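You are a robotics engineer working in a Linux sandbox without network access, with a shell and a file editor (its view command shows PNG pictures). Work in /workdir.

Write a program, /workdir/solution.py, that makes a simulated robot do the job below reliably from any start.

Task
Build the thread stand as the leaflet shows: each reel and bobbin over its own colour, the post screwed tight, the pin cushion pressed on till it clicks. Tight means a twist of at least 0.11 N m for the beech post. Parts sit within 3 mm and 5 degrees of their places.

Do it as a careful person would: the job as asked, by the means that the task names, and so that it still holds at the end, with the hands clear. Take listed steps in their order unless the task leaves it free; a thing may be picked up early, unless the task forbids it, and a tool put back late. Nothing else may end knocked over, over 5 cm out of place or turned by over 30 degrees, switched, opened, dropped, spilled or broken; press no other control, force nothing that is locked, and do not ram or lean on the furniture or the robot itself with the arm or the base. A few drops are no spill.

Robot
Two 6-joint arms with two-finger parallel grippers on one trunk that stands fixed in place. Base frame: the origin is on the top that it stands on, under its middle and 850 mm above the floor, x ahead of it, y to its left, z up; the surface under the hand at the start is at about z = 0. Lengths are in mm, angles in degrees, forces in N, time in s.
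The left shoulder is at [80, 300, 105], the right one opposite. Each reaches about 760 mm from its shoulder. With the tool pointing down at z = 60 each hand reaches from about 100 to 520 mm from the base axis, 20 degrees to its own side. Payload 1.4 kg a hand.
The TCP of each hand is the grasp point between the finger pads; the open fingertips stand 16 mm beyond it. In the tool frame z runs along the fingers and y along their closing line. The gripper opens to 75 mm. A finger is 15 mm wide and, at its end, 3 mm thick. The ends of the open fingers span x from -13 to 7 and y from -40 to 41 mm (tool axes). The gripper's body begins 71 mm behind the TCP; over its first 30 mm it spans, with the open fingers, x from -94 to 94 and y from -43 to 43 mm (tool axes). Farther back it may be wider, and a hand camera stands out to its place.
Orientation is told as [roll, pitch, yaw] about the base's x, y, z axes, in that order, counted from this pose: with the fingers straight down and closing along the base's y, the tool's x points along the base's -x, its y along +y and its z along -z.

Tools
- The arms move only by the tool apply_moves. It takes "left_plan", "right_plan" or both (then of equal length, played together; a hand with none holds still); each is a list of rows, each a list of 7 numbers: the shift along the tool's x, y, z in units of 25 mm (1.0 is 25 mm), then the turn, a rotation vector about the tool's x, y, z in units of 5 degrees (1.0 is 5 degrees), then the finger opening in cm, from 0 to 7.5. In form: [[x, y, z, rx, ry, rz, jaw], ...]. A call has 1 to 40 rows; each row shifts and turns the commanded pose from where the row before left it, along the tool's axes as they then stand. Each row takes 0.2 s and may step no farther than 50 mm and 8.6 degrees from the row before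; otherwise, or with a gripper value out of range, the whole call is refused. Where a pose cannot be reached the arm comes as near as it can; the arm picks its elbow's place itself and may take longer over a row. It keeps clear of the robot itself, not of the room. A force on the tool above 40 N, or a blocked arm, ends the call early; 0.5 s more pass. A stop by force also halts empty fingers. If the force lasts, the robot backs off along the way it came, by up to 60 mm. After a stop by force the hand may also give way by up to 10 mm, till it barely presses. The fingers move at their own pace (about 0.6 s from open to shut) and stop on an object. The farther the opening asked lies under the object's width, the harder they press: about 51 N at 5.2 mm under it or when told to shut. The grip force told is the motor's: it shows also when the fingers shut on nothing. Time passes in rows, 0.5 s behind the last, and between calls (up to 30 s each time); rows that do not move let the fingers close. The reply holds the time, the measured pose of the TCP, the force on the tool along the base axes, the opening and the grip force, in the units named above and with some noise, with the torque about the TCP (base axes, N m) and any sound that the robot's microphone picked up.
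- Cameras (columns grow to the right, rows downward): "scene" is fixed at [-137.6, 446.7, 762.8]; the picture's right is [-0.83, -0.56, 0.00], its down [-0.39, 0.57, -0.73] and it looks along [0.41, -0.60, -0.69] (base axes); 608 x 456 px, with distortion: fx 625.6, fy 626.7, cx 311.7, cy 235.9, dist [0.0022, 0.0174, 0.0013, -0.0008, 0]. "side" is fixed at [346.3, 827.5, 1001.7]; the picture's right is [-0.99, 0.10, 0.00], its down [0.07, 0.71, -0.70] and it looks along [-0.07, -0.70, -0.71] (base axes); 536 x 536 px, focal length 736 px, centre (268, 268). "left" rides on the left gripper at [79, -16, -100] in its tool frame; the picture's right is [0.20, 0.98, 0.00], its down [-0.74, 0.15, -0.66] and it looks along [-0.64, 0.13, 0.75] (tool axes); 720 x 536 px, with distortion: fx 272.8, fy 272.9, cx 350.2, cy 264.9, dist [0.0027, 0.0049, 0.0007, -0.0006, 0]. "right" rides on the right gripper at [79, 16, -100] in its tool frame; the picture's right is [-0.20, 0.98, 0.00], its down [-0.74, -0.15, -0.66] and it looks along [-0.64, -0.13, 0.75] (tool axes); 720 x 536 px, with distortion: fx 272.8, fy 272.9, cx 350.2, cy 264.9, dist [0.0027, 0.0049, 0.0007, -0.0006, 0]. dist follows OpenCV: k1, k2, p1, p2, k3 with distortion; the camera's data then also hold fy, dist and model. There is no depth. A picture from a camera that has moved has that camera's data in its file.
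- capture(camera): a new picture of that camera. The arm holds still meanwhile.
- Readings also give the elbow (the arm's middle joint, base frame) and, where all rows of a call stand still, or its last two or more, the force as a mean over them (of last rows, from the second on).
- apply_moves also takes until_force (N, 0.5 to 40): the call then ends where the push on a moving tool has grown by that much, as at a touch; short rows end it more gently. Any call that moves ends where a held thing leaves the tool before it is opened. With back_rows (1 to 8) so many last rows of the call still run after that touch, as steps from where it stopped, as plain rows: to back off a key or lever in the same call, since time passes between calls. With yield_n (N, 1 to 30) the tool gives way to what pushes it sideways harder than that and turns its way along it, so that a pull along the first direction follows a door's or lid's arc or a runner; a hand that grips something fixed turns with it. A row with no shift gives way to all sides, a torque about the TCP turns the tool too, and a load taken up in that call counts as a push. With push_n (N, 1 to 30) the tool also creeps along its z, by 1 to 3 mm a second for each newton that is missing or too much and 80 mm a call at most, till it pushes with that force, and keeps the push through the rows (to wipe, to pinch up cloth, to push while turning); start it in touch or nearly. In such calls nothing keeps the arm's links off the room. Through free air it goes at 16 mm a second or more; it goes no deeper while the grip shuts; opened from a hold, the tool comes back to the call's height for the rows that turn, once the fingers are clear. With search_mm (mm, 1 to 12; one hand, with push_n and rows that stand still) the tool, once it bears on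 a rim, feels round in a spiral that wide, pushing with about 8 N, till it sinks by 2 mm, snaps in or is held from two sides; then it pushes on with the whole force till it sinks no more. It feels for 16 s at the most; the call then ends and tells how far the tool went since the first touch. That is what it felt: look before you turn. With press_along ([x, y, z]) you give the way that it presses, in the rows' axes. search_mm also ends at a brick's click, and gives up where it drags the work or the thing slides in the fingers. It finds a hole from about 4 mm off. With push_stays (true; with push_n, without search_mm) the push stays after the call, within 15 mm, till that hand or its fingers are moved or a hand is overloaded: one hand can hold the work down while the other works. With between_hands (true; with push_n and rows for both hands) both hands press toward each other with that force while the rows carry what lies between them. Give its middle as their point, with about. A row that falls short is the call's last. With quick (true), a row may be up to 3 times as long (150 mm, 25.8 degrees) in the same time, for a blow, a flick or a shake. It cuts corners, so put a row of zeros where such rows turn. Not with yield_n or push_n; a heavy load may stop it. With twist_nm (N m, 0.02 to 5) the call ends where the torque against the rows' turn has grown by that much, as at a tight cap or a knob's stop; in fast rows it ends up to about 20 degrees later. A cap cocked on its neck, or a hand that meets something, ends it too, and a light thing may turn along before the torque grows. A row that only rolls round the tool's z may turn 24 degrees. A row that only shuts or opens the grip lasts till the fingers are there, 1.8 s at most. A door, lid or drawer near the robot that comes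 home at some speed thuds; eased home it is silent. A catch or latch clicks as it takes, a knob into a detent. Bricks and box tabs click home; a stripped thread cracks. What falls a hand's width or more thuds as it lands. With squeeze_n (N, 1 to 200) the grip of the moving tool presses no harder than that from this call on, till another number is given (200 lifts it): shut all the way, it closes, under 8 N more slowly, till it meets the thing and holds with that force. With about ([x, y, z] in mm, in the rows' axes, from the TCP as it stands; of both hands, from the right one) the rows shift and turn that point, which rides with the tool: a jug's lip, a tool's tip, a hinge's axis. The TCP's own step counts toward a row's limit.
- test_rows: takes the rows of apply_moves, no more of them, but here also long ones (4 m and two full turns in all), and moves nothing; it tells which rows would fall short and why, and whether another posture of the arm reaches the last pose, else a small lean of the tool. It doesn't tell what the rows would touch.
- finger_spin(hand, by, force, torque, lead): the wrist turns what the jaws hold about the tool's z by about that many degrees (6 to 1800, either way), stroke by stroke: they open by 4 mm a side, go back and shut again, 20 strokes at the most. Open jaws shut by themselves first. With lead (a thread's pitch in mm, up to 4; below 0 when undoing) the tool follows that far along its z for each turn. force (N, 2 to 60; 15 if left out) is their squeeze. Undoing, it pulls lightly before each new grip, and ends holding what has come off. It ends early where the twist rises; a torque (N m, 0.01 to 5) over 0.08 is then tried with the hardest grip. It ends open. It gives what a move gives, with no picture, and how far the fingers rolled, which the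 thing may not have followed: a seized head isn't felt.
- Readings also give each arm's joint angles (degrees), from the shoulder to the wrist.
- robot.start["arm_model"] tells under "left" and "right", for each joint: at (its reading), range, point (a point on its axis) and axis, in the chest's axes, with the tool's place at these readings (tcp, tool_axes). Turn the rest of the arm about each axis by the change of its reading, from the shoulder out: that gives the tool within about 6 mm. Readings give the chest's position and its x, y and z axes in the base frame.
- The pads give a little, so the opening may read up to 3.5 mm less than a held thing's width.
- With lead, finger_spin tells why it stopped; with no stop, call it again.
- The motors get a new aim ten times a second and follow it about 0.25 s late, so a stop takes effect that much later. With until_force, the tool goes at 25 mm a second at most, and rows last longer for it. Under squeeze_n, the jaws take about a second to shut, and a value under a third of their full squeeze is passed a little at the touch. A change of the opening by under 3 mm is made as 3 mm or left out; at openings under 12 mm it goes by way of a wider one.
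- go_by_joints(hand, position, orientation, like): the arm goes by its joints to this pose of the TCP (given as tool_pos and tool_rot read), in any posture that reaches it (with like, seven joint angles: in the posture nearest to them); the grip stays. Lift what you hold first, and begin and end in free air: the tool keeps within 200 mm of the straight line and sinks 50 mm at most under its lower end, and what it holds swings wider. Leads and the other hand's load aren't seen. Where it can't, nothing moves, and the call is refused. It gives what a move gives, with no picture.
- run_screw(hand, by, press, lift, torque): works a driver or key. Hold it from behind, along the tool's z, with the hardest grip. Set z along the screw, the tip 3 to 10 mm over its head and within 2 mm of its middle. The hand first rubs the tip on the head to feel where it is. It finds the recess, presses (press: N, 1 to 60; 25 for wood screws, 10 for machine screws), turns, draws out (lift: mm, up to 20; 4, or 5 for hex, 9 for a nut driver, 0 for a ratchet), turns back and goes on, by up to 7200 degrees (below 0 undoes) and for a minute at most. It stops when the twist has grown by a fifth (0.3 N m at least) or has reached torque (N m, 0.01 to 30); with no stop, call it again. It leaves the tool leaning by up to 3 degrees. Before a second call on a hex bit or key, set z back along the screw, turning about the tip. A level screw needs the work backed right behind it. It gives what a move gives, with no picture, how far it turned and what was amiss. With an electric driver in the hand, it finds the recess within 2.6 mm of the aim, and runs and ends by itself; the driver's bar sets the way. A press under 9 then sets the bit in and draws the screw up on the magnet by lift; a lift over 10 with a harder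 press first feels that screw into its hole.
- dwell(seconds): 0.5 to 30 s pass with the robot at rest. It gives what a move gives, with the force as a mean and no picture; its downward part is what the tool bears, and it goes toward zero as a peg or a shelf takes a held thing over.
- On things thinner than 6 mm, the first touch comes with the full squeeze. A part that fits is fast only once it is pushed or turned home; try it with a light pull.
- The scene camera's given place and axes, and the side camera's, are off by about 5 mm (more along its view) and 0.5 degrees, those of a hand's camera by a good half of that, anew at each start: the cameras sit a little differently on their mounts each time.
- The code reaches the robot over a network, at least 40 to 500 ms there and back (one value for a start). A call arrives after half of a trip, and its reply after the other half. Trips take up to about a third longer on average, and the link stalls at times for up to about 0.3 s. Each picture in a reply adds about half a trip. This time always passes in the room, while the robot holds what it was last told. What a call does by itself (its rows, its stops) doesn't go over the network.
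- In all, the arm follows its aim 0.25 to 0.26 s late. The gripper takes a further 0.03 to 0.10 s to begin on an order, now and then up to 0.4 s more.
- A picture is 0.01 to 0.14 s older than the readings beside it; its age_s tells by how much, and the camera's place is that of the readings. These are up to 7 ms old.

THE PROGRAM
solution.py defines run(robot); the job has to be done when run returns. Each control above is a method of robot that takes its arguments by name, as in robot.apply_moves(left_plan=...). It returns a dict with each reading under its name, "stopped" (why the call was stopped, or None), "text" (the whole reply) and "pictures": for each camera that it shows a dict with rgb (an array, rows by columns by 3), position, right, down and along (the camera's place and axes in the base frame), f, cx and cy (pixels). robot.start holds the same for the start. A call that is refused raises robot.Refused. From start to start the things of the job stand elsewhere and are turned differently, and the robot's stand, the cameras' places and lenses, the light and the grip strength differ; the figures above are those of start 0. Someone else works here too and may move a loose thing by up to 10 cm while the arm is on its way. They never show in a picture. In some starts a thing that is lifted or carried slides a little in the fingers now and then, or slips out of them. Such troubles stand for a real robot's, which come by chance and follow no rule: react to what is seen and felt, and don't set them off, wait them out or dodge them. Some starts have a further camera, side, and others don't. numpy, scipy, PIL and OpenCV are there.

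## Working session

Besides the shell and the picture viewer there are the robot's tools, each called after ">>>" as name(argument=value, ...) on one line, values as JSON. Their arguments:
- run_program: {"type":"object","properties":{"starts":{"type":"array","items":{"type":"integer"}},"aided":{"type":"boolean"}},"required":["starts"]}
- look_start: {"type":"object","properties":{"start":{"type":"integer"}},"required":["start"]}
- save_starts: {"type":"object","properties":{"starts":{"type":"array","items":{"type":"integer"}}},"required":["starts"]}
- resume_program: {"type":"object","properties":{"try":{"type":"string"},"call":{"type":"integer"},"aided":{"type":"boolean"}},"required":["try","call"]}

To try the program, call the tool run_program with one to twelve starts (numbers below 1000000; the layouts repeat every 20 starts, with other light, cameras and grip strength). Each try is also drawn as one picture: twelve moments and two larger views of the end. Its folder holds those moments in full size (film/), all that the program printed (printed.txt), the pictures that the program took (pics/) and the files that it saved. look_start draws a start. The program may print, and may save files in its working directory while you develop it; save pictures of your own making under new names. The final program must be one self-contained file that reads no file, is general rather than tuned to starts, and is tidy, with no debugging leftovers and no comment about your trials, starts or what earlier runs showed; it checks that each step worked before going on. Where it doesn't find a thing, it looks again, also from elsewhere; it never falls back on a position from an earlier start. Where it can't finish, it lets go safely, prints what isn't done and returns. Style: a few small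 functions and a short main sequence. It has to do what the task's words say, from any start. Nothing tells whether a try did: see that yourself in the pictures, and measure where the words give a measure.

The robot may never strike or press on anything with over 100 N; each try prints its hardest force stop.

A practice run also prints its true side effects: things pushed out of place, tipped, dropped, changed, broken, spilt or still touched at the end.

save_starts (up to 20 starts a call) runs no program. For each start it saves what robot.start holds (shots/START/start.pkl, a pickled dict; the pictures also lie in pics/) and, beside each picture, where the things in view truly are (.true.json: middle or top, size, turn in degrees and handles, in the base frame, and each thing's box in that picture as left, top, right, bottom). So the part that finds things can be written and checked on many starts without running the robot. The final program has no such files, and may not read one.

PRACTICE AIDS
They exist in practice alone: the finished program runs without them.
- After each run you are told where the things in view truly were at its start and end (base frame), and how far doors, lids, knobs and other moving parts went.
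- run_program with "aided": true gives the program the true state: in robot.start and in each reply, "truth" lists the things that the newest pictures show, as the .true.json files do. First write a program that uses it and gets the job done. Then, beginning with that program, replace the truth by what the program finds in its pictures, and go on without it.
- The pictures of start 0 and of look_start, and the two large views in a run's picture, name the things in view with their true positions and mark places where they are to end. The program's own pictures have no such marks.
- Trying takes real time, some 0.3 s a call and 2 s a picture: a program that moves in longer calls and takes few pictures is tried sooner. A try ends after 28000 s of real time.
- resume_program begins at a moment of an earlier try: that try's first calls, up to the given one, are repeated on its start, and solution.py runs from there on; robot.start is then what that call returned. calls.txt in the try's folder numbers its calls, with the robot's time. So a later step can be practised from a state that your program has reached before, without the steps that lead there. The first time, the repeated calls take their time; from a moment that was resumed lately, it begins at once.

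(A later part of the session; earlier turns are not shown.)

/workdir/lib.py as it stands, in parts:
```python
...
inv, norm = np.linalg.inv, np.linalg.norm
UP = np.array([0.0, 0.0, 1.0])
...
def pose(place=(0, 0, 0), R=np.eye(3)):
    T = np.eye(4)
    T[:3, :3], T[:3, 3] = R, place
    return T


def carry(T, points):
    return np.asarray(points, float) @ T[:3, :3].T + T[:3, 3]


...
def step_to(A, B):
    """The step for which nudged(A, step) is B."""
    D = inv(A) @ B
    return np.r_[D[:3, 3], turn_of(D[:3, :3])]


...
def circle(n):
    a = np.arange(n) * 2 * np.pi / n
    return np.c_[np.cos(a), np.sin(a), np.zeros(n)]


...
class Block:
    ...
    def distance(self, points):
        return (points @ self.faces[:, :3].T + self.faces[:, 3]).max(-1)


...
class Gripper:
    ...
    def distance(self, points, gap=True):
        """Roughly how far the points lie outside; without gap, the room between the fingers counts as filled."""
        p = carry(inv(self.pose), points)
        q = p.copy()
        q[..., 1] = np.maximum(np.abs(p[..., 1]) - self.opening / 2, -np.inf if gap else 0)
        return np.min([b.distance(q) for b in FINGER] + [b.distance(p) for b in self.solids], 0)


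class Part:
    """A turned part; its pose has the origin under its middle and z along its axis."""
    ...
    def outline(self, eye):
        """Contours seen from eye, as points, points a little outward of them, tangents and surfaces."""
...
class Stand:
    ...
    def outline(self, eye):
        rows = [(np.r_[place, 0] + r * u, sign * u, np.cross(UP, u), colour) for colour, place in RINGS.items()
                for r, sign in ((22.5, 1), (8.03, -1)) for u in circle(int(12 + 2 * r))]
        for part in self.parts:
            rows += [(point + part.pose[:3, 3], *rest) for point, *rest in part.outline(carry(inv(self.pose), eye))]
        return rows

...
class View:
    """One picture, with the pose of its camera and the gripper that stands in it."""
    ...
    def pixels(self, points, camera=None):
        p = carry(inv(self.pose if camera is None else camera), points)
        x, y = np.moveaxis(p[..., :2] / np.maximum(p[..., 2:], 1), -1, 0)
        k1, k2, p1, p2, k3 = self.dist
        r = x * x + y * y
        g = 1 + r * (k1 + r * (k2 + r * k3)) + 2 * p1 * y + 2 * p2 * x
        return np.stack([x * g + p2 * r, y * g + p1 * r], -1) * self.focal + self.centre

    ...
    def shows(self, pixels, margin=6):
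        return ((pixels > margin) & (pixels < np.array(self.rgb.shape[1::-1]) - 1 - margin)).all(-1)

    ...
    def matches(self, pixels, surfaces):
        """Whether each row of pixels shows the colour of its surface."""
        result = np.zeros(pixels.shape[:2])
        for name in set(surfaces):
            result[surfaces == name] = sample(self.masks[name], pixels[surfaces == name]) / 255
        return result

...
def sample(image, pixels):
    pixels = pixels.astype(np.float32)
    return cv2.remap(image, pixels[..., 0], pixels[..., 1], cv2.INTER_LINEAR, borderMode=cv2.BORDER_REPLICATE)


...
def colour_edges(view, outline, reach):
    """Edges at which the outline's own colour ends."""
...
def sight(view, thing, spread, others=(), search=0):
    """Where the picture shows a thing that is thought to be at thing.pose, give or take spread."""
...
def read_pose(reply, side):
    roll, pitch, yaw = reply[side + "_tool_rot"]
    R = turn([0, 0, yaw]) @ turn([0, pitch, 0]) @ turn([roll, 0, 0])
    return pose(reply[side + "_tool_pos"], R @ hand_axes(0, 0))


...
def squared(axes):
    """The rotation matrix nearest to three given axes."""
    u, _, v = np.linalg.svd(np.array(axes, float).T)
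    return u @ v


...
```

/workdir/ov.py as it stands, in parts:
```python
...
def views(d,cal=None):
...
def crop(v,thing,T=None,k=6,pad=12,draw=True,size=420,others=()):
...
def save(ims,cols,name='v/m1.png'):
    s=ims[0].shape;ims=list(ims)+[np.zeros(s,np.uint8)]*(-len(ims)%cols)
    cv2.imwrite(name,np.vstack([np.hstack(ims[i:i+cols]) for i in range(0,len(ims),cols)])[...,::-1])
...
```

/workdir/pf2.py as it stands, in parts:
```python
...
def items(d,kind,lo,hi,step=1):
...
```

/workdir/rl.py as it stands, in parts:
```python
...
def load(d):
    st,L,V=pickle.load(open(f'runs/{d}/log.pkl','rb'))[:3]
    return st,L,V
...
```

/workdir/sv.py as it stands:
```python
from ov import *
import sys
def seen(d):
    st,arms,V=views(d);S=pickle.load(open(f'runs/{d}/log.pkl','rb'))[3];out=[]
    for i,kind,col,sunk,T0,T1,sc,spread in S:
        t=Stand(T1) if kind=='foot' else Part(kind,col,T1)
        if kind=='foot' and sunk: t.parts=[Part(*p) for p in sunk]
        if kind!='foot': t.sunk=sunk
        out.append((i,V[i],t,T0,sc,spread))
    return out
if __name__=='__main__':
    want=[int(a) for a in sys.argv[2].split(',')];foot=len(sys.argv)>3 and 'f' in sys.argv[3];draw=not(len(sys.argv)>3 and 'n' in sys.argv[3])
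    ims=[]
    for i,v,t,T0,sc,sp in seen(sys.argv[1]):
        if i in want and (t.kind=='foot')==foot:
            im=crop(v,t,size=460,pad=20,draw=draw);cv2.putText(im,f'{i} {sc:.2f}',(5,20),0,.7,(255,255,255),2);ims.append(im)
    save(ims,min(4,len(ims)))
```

View /workdir/v/m2.png

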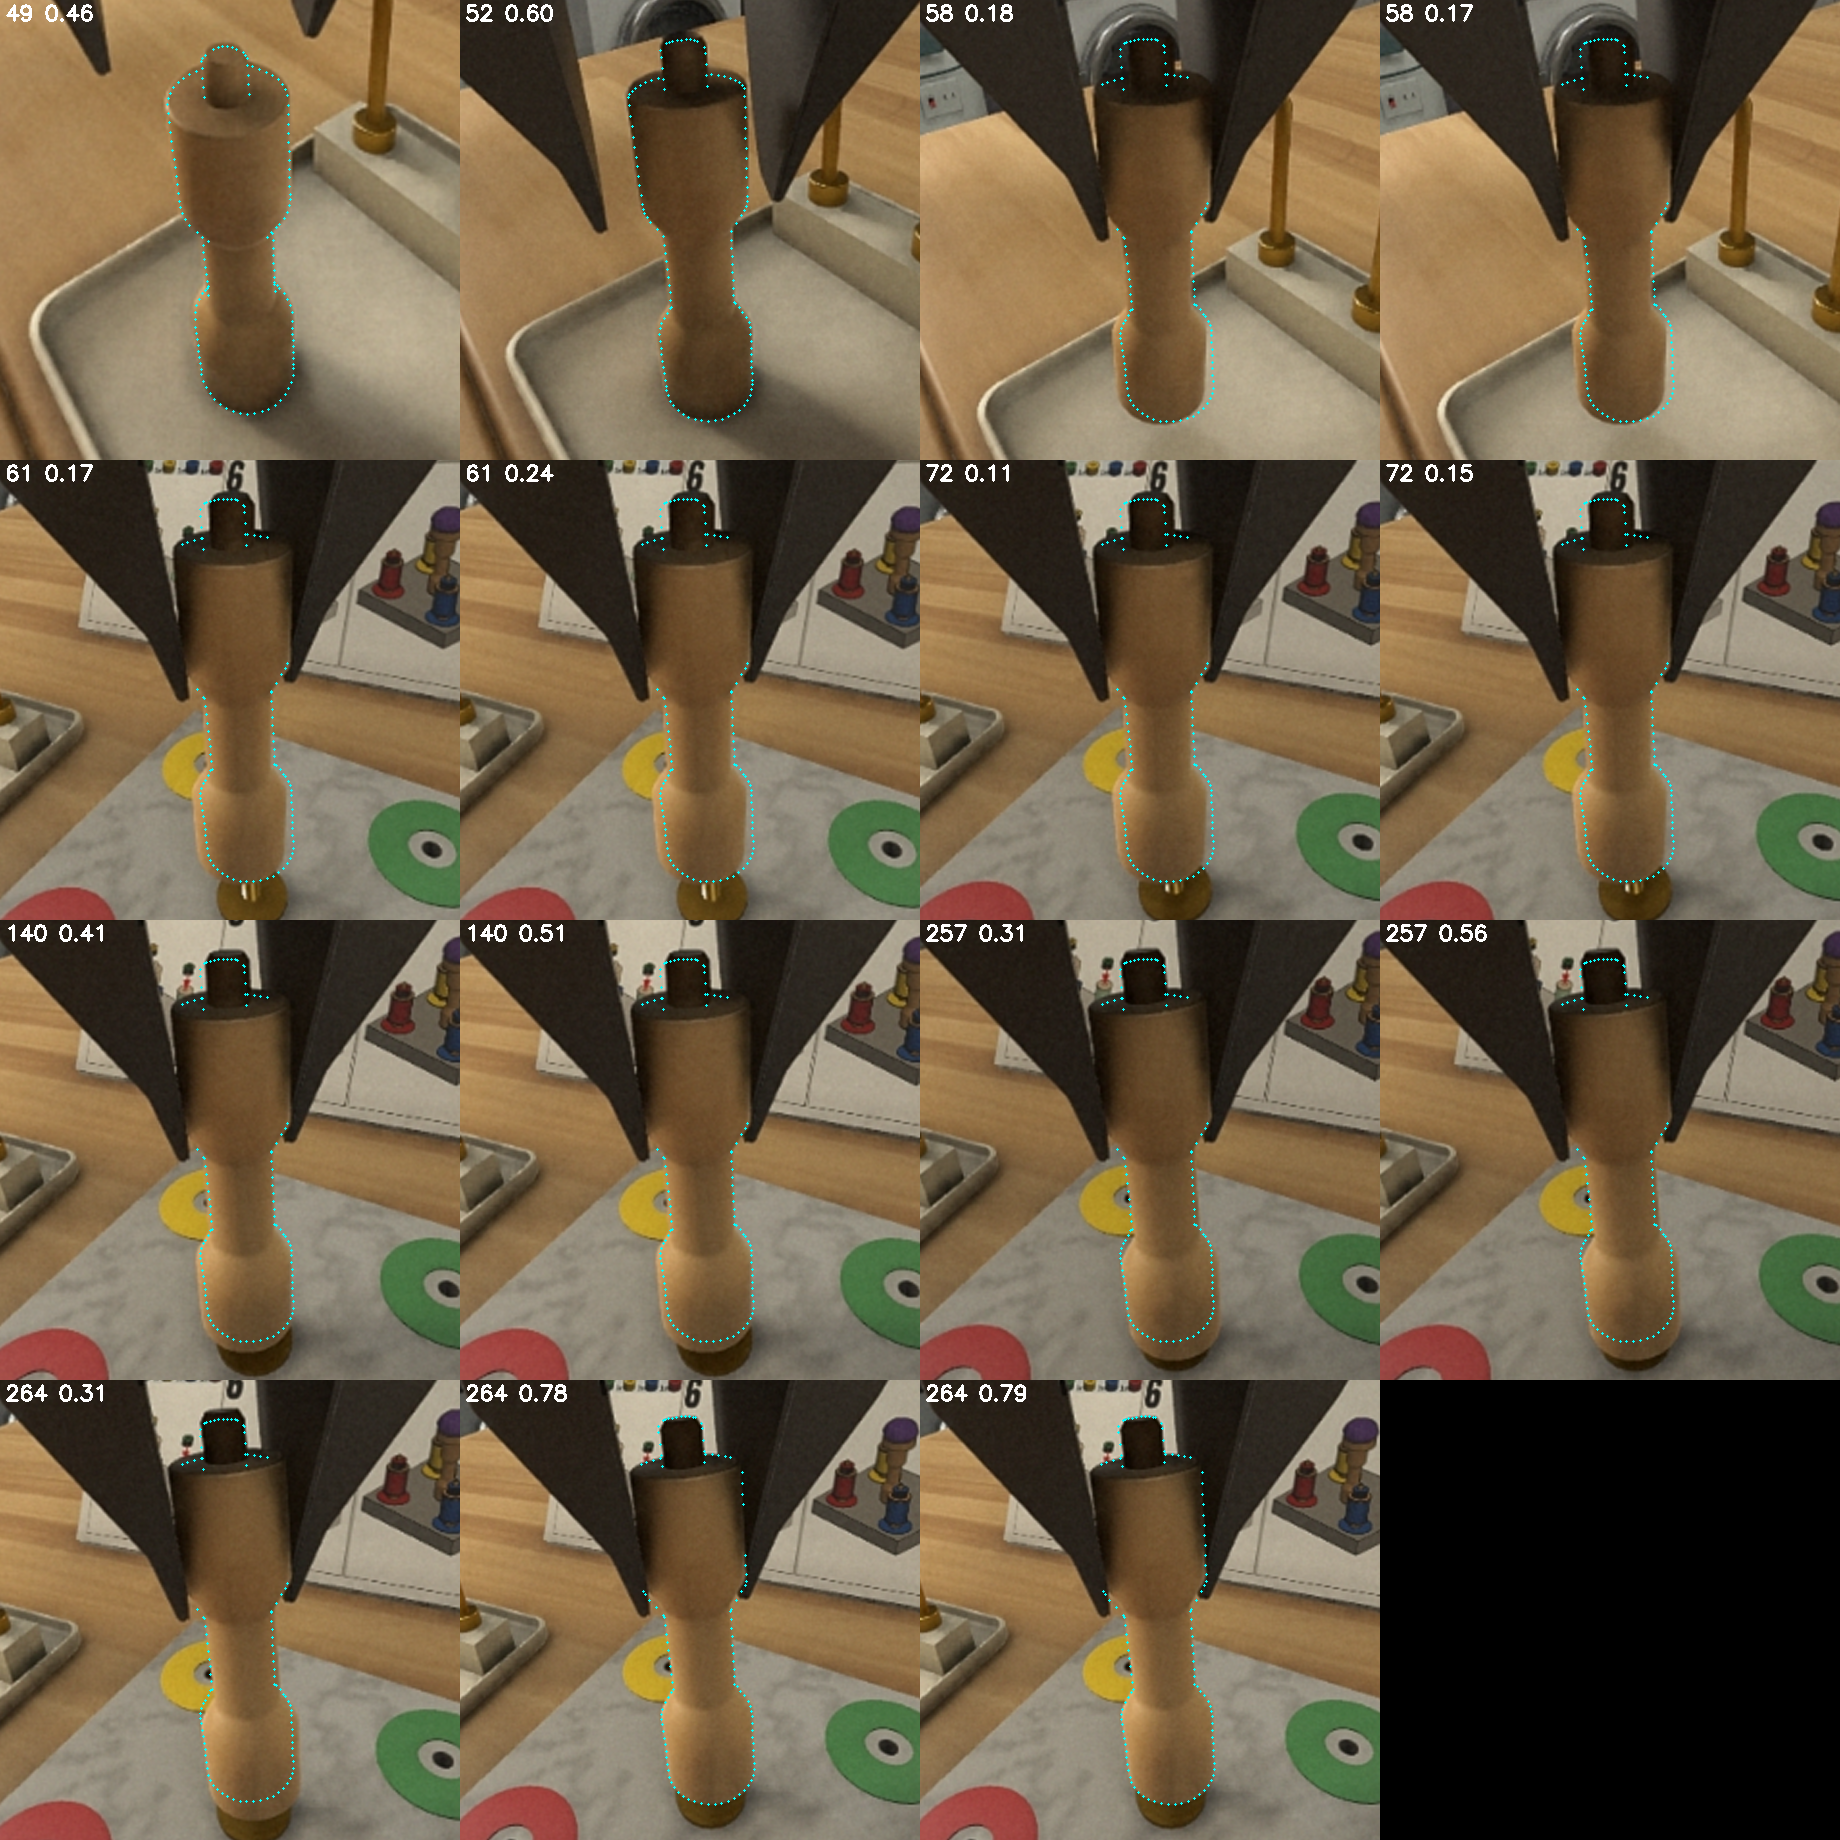

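View /workdir/v/m1.png

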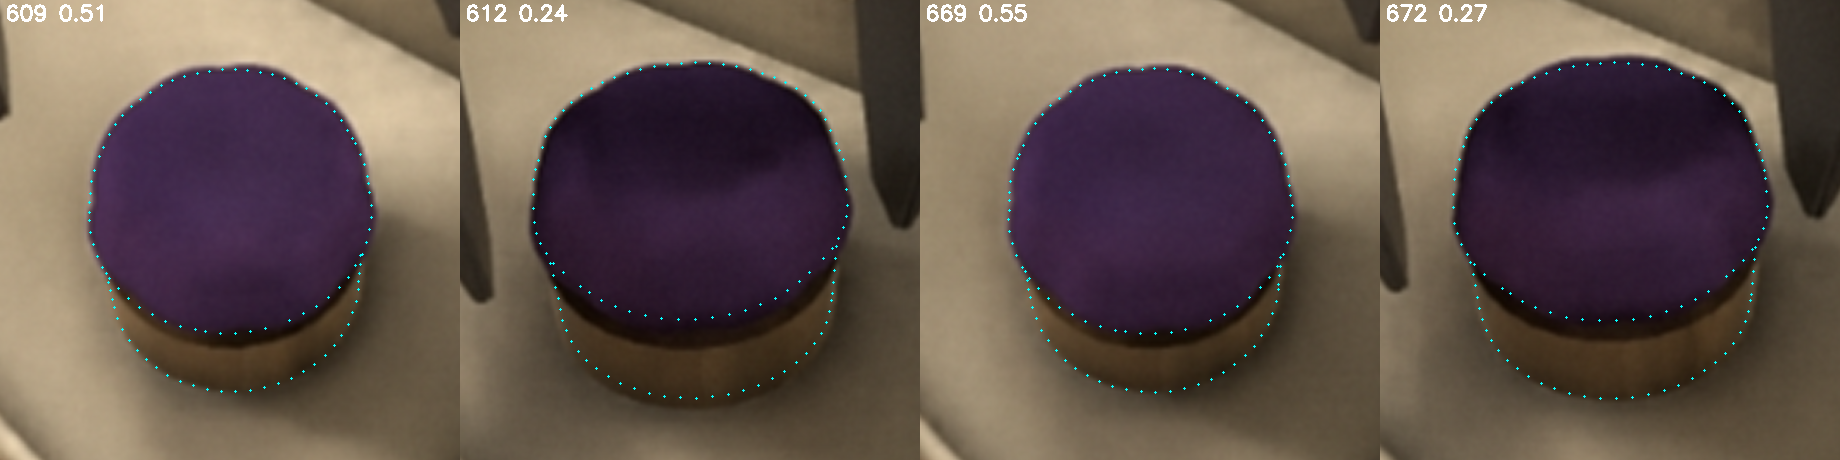

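```bash
cd /workdir && cat > dbg.py <<'E'
from sv import *
import lib
def detail(v,t,T0,sp,search,others=()):
    t.pose=T0;s=sight(v,t,sp,others,search)
    t.pose=s.pose;o=v.outline(t,others);off,cl=colour_edges(v,o,1.5)
    own=v.matches((o.pixels-2*o.normals)[:,None],o.surfaces)[:,0]
    size=600
    P=v.pixels(carry(t.pose,np.array([r[0] for r in t.outline(v.pose[:3,3])])))
    c=(P.min(0)+P.max(0))/2;half=(P.max(0)-P.min(0)).max()/2+15;k=size/2/half
    M=np.array([[-k,0,size/2+k*c[0]],[0,-k,size/2+k*c[1]]])
    im=cv2.warpAffine(v.rgb,M,(size,size),flags=cv2.INTER_CUBIC).clip(0,255).astype(np.uint8)
    for p,n,f,q,w in zip(o.pixels,o.normals,off,cl,own):
        col=(0,255,0) if q>.5 and abs(f)<1.2 and w>.5 else (255,0,0) if w<=.5 else (255,255,0) if q<=.5 else (0,128,255)
        cv2.circle(im,tuple((M@np.r_[p,1]).round().astype(int).tolist()),2,col,-1)
    cv2.putText(im,f'{s.score:.2f} {step_to(T0,s.pose)[:5].round(1)}',(5,20),0,.55,(255,255,255),2)
    return im
if __name__=='__main__':
    want=[int(a) for a in sys.argv[2].split(',')];ims=[];done=set()
    for i,v,t,T0,sc,sp in seen(sys.argv[1]):
        if i in want and t.kind!='foot' and i not in done:
            done.add(i);ims.append(detail(v,t,T0,sp,6))
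    save(ims,3)
E
python3 dbg.py 027_start30 49,52,58,61,72,140
```

```text
(no output)
```

View /workdir/v/m1.png

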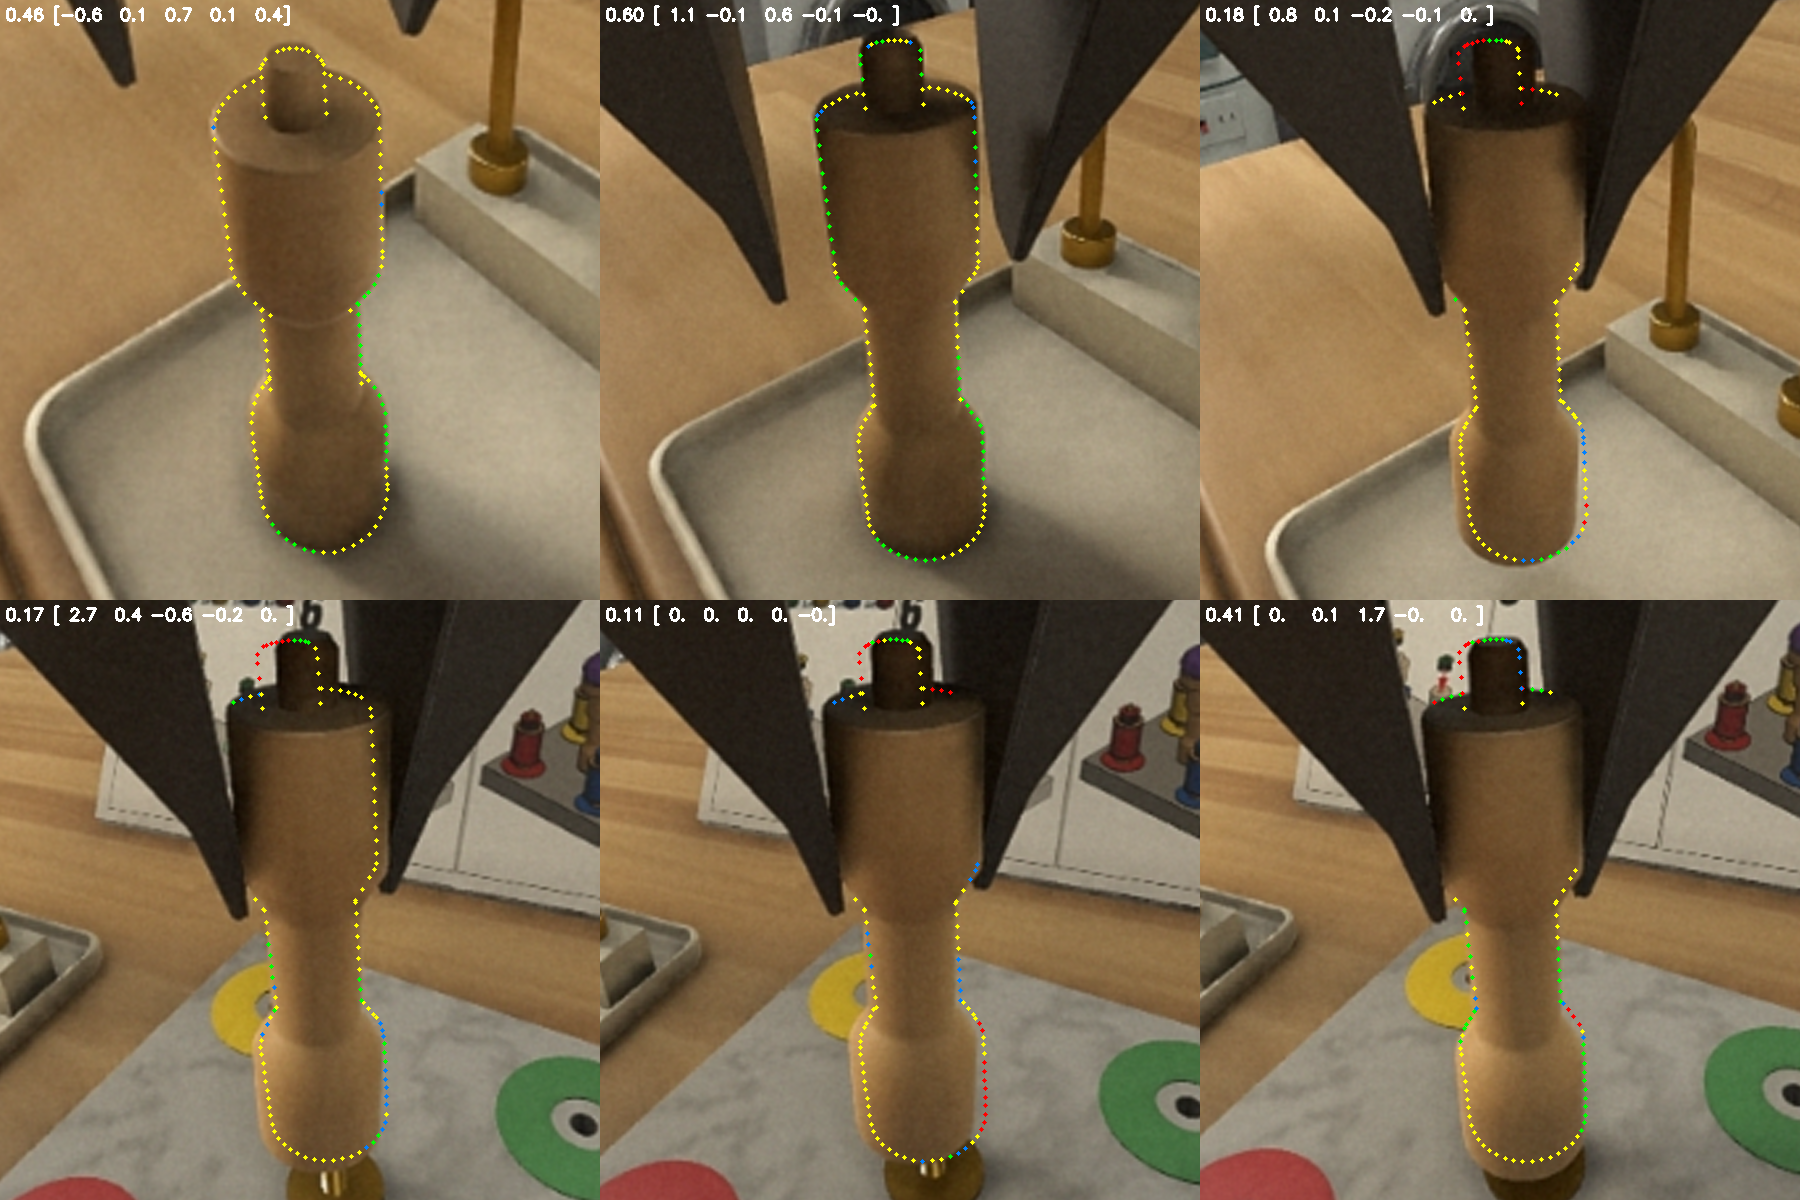

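```bash
ls -la /workdir/v/m1.png
```

```text
-rw-r--r-- 1 agent agent 2384339 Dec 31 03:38 /workdir/v/m1.png
```

```bash
cd /workdir && cat > cu.py <<'E'
from sv import *
def cushion_views(d,rmax=330):
    st,arms,V=views(d,1);out=[]
    for i,v in V.items():
        c=[t for t in v.truth or [] if 'cushion' in t['name']]
        if not c: continue
        T=pose(np.array(c[0]['centre'])*[1,1,0]+[0,0,4.]);
        px=v.pixels(carry(T,UP*18))
        dist=norm(v.pose[:3,3]-T[:3,3])
        if dist<rmax and v.shows(px,40) and v.gripper.distance(np.linspace(carry(T,UP*18),v.pose[:3,3],40)[:-8]).min()>10: out.append((i,v,T,dist,c[0]))
    return out
if __name__=='__main__':
    ims=[]
    for d in ('027_start21','027_start30'):
        L=cushion_views(d)
        print(d,[(i,int(x),int(np.degrees(np.arcsin((v.pose[2,3]-20)/x)))) for i,v,T,x,c in L],L[0][4])
        L.sort(key=lambda a:(a[1].pose[2,3]-20)/a[3])
        for i,v,T,x,c in L[:3]+sorted(L,key=lambda a:a[3])[:2]:
            im=crop(v,Part('cushion','purple',T),draw=False,size=380,pad=8);cv2.putText(im,f'{i}',(5,20),0,.7,(255,255,255),2);ims.append(im)
    save(ims,5)
E
python3 cu.py
```

```text
027_start21 [(21, 291, 26), (25, 295, 34), (34, 305, 54), (36, 294, 56), (38, 256, 62), (55, 253, 48), (59, 221, 39), (64, 236, 43), (99, 310, 39), (105, 312, 39), (111, 311, 39), (117, 311, 39), (123, 312, 39), (129, 311, 39), (132, 203, 56), (135, 163, 49), (140, 183, 53), (143, 326, 28), (172, 164, 55), (178, 182, 58), (209, 218, 56), (212, 176, 49), (220, 194, 53), (333, 326, 40), (339, 315, 38), (341, 306, 37), (391, 293, 38), (397, 285, 37), (399, 273, 35), (405, 260, 30), (428, 298, 55), (430, 291, 57), (493, 286, 42), (498, 275, 40), (513, 256, 36), (516, 278, 41), (570, 301, 39), (575, 294, 37), (580, 294, 37), (585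, 295, 37), (609, 181, 48), (612, 144, 38), (632, 298, 55), (634, 289, 57), (639, 180, 48), (642, 144, 38), (662, 314, 51), (664, 303, 53), (669, 179, 48), (672, 145, 38), (692, 282, 57), (694, 270, 60), (699, 178, 47), (702, 145, 38), (722, 297, 55), (724, 291, 57), (729, 180, 48), (732, 145, 38)] {'name': 'purple pin cushion', 'centre': [268.0, 125.0, 22.0], 'size': [47.0, 47.0, 36.0], 'yaw': -90.0, 'tilt': 0, 'foot_top_z': [4.0, 40.0]}
027_start30 [(13, 320, 44), (21, 285, 27), (23, 301, 35), (25, 285, 24), (32, 311, 50), (34, 292, 54), (36, 259, 58), (61, 318, 33), (72, 312, 31), (74, 307, 30), (85, 310, 31), (95, 310, 31), (97, 305, 30), (100, 309, 31), (102, 305, 30), (108, 309, 31), (110, 305, 30), (114, 308, 31), (132, 308, 31), (134, 304, 30), (138, 308, 31), (140, 304, 30), (146, 309, 31), (148, 305, 31), (169, 309, 31), (172, 309, 31), (177, 309, 31), (180, 309, 31), (182, 305, 31), (188, 310, 31), (190, 305, 31), (201, 315, 50), (203, 297, 54), (205, 262, 57), (208, 318, 32), (214, 308, 30), (219, 308, 30), (221, 305, 30), (226, 309, 30), (228, 305, 30), (232, 309, 31), (234, 305, 30), (238, 309, 31), (240, 305, 31), (245, 309, 31), (247, 305, 31), (255, 308, 31), (257, 304, 31), (264, 310, 31), (273, 305, 31), (276, 306, 31), (278, 297, 30), (289, 318, 39), (295, 318, 39), (301, 317, 39), (307, 318, 39), (313, 317, 39), (319, 170, 53), (571, 298, 34), (581, 290, 32), (584, 291, 32), (586, 281, 31), (592, 268, 26), (647, 292, 42), (652, 283, 40), (671, 263, 36), (674, 284, 41), (734, 308, 39), (738, 301, 37), (741, 301, 37), (759, 282, 34), (762, 301, 38), (765, 179, 48), (768, 146, 39), (781, 324, 44), (788, 314, 50), (790, 295, 54), (792, 262, 57), (795, 184, 49), (798, 148, 40), (818, 314, 49), (820, 269, 55), (823, 183, 49), (827, 148, 40), (840, 326, 41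), (849, 276, 56), (854, 183, 49), (857, 149, 39), (870, 325, 43), (877, 313, 50), (879, 296, 54), (881, 262, 57), (884, 185, 49), (887, 146, 39)] {'name': 'purple pin cushion', 'centre': [268.0, 75.0, 22.0], 'size': [47.0, 47.0, 36.0], 'yaw': -90.0, 'tilt': 0, 'foot_top_z': [4.0, 40.0]}
```

View /workdir/v/m1.png

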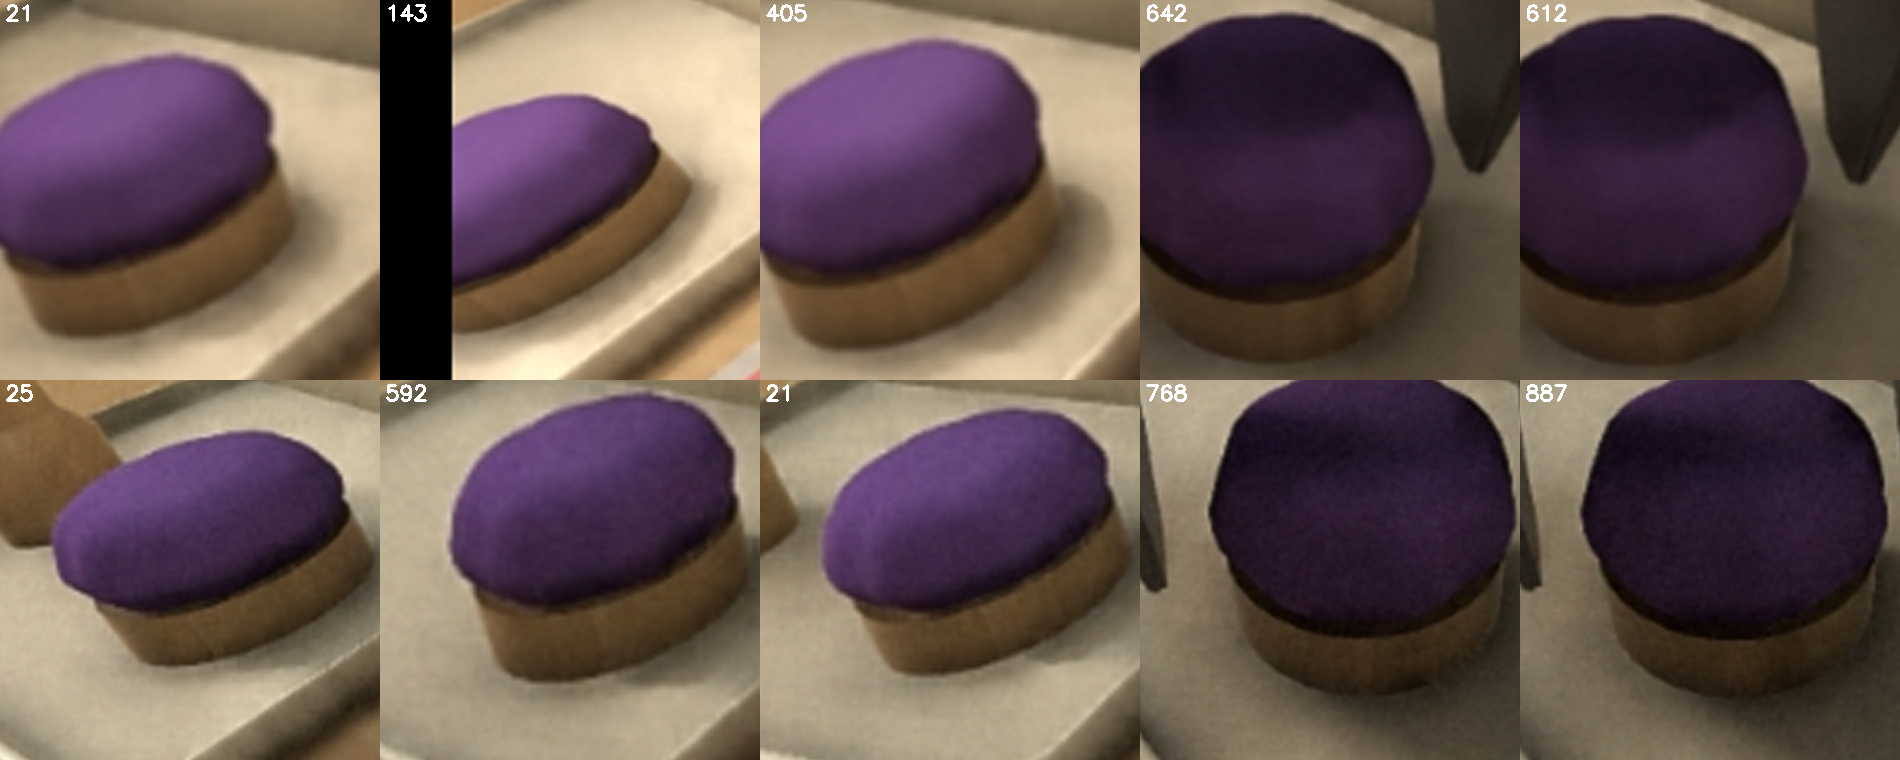

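```bash
cd /workdir && ls shots/0 shots/0/pics; python3 - <<'E'
import cv2,numpy as np,pickle
ims=[]
for s in range(20):
    st=pickle.load(open(f'shots/{s}/start.pkl','rb'))
    im=cv2.resize(st['pictures']['left']['rgb'][::-1,::-1],(380,283),interpolation=cv2.INTER_AREA).copy()
    cv2.putText(im,str(s),(5,20),0,.7,(255,255,255),2);ims.append(im)
cv2.imwrite('v/m1.png',np.vstack([np.hstack(ims[i:i+5]) for i in range(0,20,5)])[...,::-1])
E
```

```text
shots/0:
pics
start.pkl

shots/0/pics:
000_left.json
000_left.png
000_left.true.json
000_right.json
000_right.png
000_right.true.json
000_scene.json
000_scene.png
000_scene.true.json
000_side.json
000_side.png
000_side.true.json
```

View /workdir/v/m1.png

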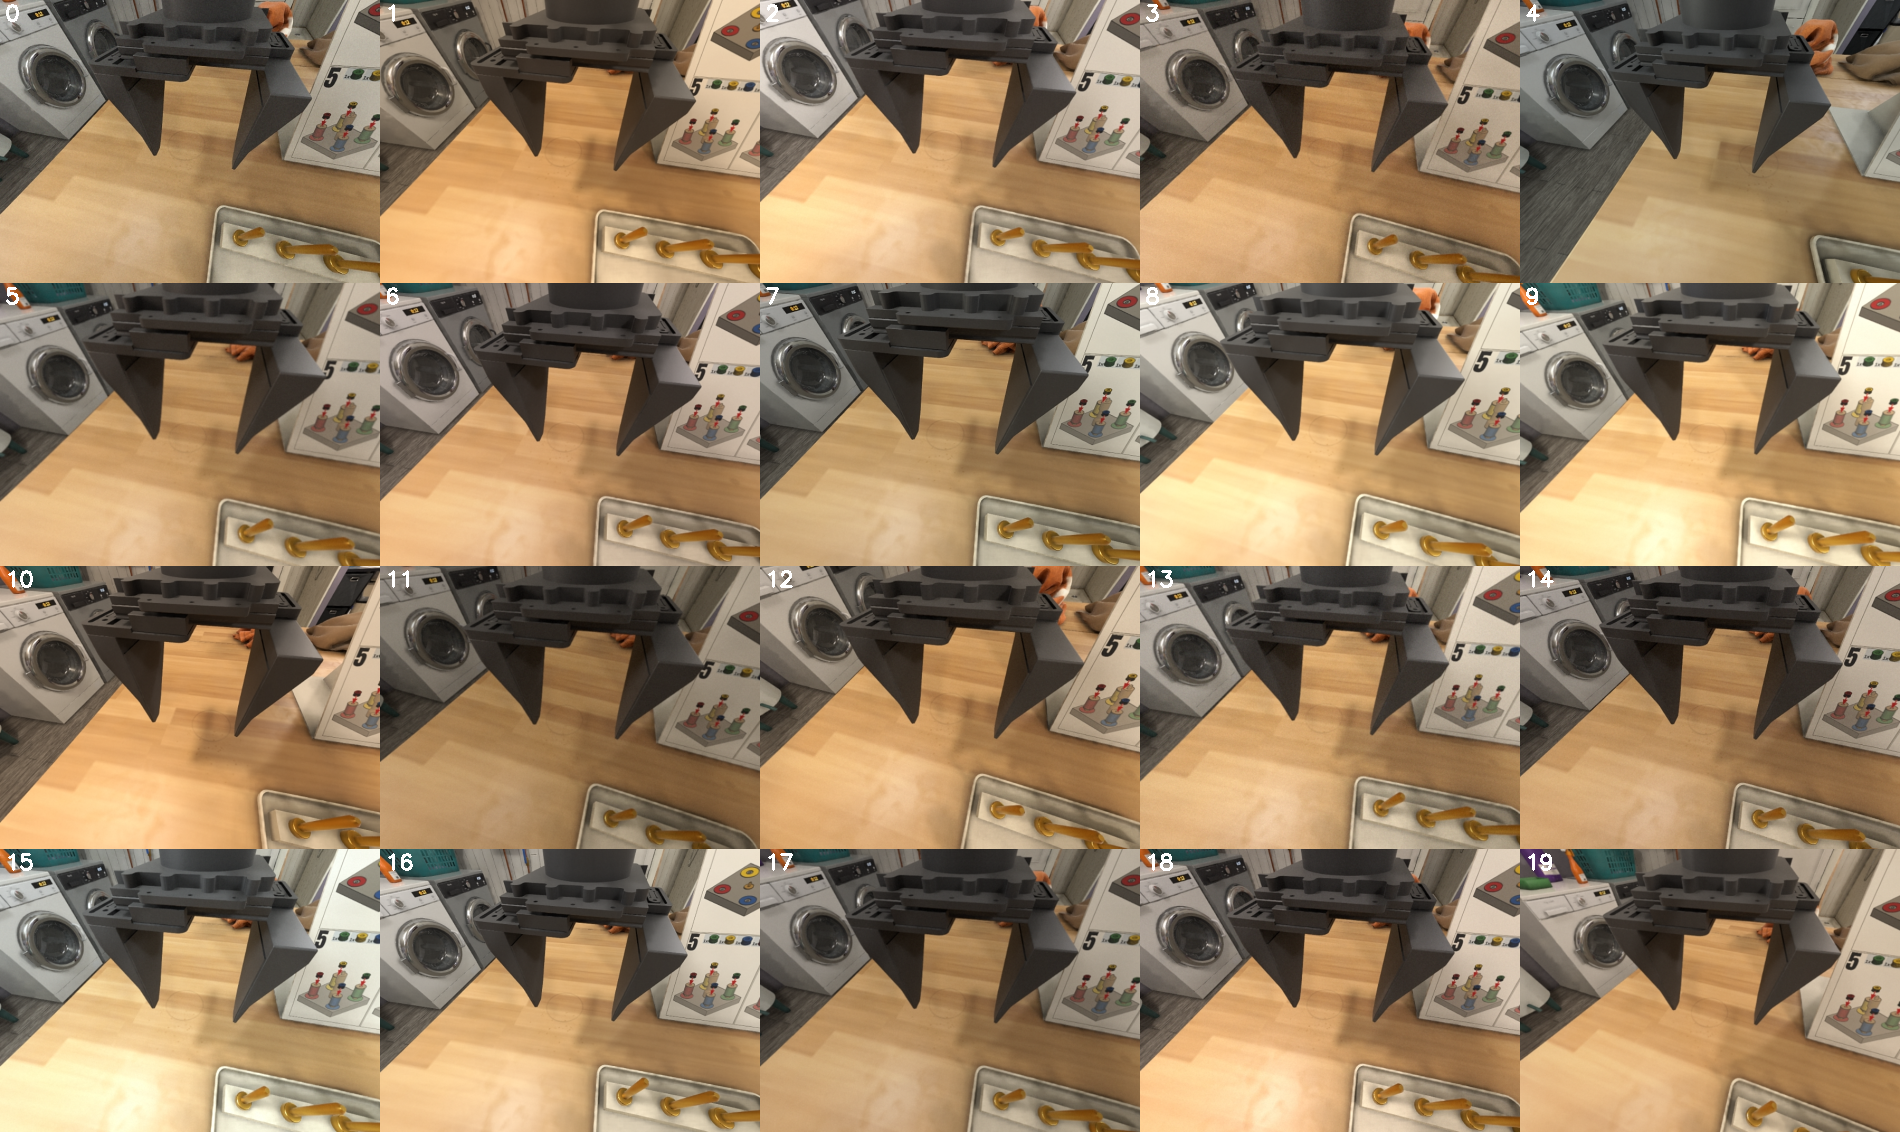

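```bash
cd /workdir && python3 - <<'E'
from lib import *
import pickle
np.set_printoptions(precision=2,suppress=True,linewidth=200)
ims=[]
for side in ('left','right'):
  R=[]
  for s in range(20):
    st=pickle.load(open(f'shots/{s}/start.pkl','rb'));p=st['pictures'][side];v=View(p)
    cam=pose(p["position"], squared([p[k] for k in ("right", "down", "along")]));v.pose=inv(read_pose(st,side))@cam
    P=np.array(list(itertools.product([10],np.arange(-25,26,2),np.arange(-95,-65,2))))
    px=v.pixels(P);c=np.median(sample(v.rgb,px[None])[0],0)
    t=np.median(v.rgb[20:120,330:420].reshape(-1,3),0)
    R.append(np.r_[c,c[[0,2]]/c[1],t,t[[0,2]]/t[1],t[[0,2]]/t[1]/(c[[0,2]]/c[1])])
    if s<3:
        im=p['rgb'].copy()
        for q in px: cv2.circle(im,tuple(q.round().astype(int).tolist()),1,(0,255,255),-1)
        ims.append(cv2.resize(im[::-1,::-1],(540,402)))
  R=np.array(R);print(R);print('sd',R.std(0).round(3).tolist())
cv2.imwrite('v/m1.png',np.vstack([np.hstack(ims[i:i+3]) for i in range(0,6,3)])[...,::-1])
E
```

```text
[[ 56.4   52.91  49.31   1.07   0.93 184.   151.   107.     1.22   0.71   1.14   0.76]
 [ 61.57  51.    41.97   1.21   0.82 232.   176.   115.     1.32   0.65   1.09   0.79]
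 [ 61.05  54.88  50.49   1.11   0.92 206.   166.   119.     1.24   0.72   1.12   0.78]
 [ 56.56  49.5   44.17   1.14   0.89 196.   152.   102.     1.29   0.67   1.13   0.75]
 [ 54.12  53.69  50.54   1.01   0.94 195.   168.   125.     1.16   0.74   1.15   0.79]
 [ 54.45  47.29  40.64   1.15   0.86 210.   168.   119.     1.25   0.71   1.09   0.82]
 [ 51.94  45.03  41.58   1.15   0.92 213.   167.   120.     1.28   0.72   1.11   0.78]
 [ 52.62  48.96  44.2    1.07   0.9  201.   167.   121.     1.2    0.72   1.12   0.8 ]
 [ 70.66  64.84  59.17   1.09   0.91 243.   201.   147.     1.21   0.73   1.11   0.8 ]
 [ 65.59  59.06  53.25   1.11   0.9  255.   222.   162.     1.15   0.73   1.03   0.81]
 [ 53.44  44.72  37.     1.2    0.83 248.   193.   132.     1.28   0.68   1.08   0.83]
 [ 44.08  39.45  34.79   1.12   0.88 160.   125.    82.     1.28   0.66   1.15   0.74]
 [ 54.58  47.99  41.42   1.14   0.86 199.   156.   108.     1.28   0.69   1.12   0.8 ]
 [ 57.29  52.21  48.35   1.1    0.93 213.   171.   122.     1.25   0.71   1.14   0.77]
 [ 46.3   40.44  36.65   1.14   0.91 190.   150.   106.     1.27   0.71   1.11   0.78]
 [ 66.13  64.15  61.06   1.03   0.95 251.   220.   167.     1.14   0.76   1.11   0.8 ]
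 [ 56.3   52.53  48.84   1.07   0.93 227.   185.   133.     1.23   0.72   1.14   0.77]
 [ 43.08  39.34  36.94   1.1    0.94 186.   150.   107.     1.24   0.71   1.13   0.76]
 [ 50.    44.83  40.81   1.12   0.91 238.   189.   137.     1.26   0.72   1.13   0.8 ]
 [ 55.07  48.58  43.29   1.13   0.89 213.   167.   115.     1.28   0.69   1.13   0.77]]
sd [6.88100004196167, 6.968999862670898, 7.103000164031982, 0.04800000041723251, 0.03500000014901161, 24.93400001525879, 23.42799949645996, 19.655000686645508, 0.04699999839067459, 0.027000000700354576, 0.027000000700354576, 0.02199999988079071]
[[ 51.78  46.44  41.58   1.12   0.9  177.   144.   101.     1.23   0.7    1.1    0.78]
 [ 55.5   50.7   44.1    1.09   0.87 191.   173.   120.     1.1    0.69   1.01   0.8 ]
 [ 56.4   49.12  44.54   1.15   0.91 202.   180.   139.     1.12   0.77   0.98   0.85]
 [ 55.46  51.02  45.82   1.09   0.9  184.   164.   114.     1.12   0.7    1.03   0.77]
 [ 49.31  45.52  42.67   1.08   0.94 185.   143.    96.     1.29   0.67   1.19   0.72]
 [ 53.99  46.87  39.88   1.15   0.85 175.   149.   101.     1.17   0.68   1.02   0.8 ]
 [ 66.08  63.76  60.6    1.04   0.95 221.   205.   156.     1.08   0.76   1.04   0.8 ]
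 [ 48.45  47.97  45.29   1.01   0.94 174.   155.   112.     1.12   0.72   1.11   0.77]
 [ 74.    67.77  62.48   1.09   0.92 252.   214.   156.     1.18   0.73   1.08   0.79]
 [ 55.98  50.4   46.49   1.11   0.92 189.   165.   120.     1.15   0.73   1.03   0.79]
 [ 49.71  42.49  36.69   1.17   0.86 182.   149.   100.     1.22   0.67   1.04   0.78]
 [ 44.11  37.81  31.38   1.17   0.83 148.   128.    86.     1.16   0.67   0.99   0.81]
 [ 65.98  58.94  53.13   1.12   0.9  208.   176.   126.     1.18   0.72   1.06   0.79]
 [ 67.16  61.56  55.77   1.09   0.91 214.   188.   133.     1.14   0.71   1.04   0.78]
 [ 46.19  41.76  38.58   1.11   0.92 162.   145.   105.     1.12   0.72   1.01   0.78]
 [ 75.2   59.95  50.96   1.25   0.85 244.   188.   127.     1.3    0.68   1.03   0.79]
 [ 53.05  48.04  44.5    1.1    0.93 178.   155.   109.     1.15   0.7    1.04   0.76]
 [ 57.35  52.46  47.45   1.09   0.9  186.   162.   114.     1.15   0.7    1.05   0.78]
 [ 47.13  41.96  38.99   1.12   0.93 172.   150.   108.     1.15   0.72   1.02   0.77]
 [ 59.08  48.29  40.25   1.22   0.83 191.   161.   118.     1.19   0.73   0.97   0.88]]
sd [8.694000244140625, 7.775000095367432, 7.642000198364258, 0.054999999701976776, 0.035999998450279236, 25.013999938964844, 21.358999252319336, 18.051000595092773, 0.0560000017285347, 0.02800000086426735, 0.04899999871850014, 0.03200000151991844]
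```

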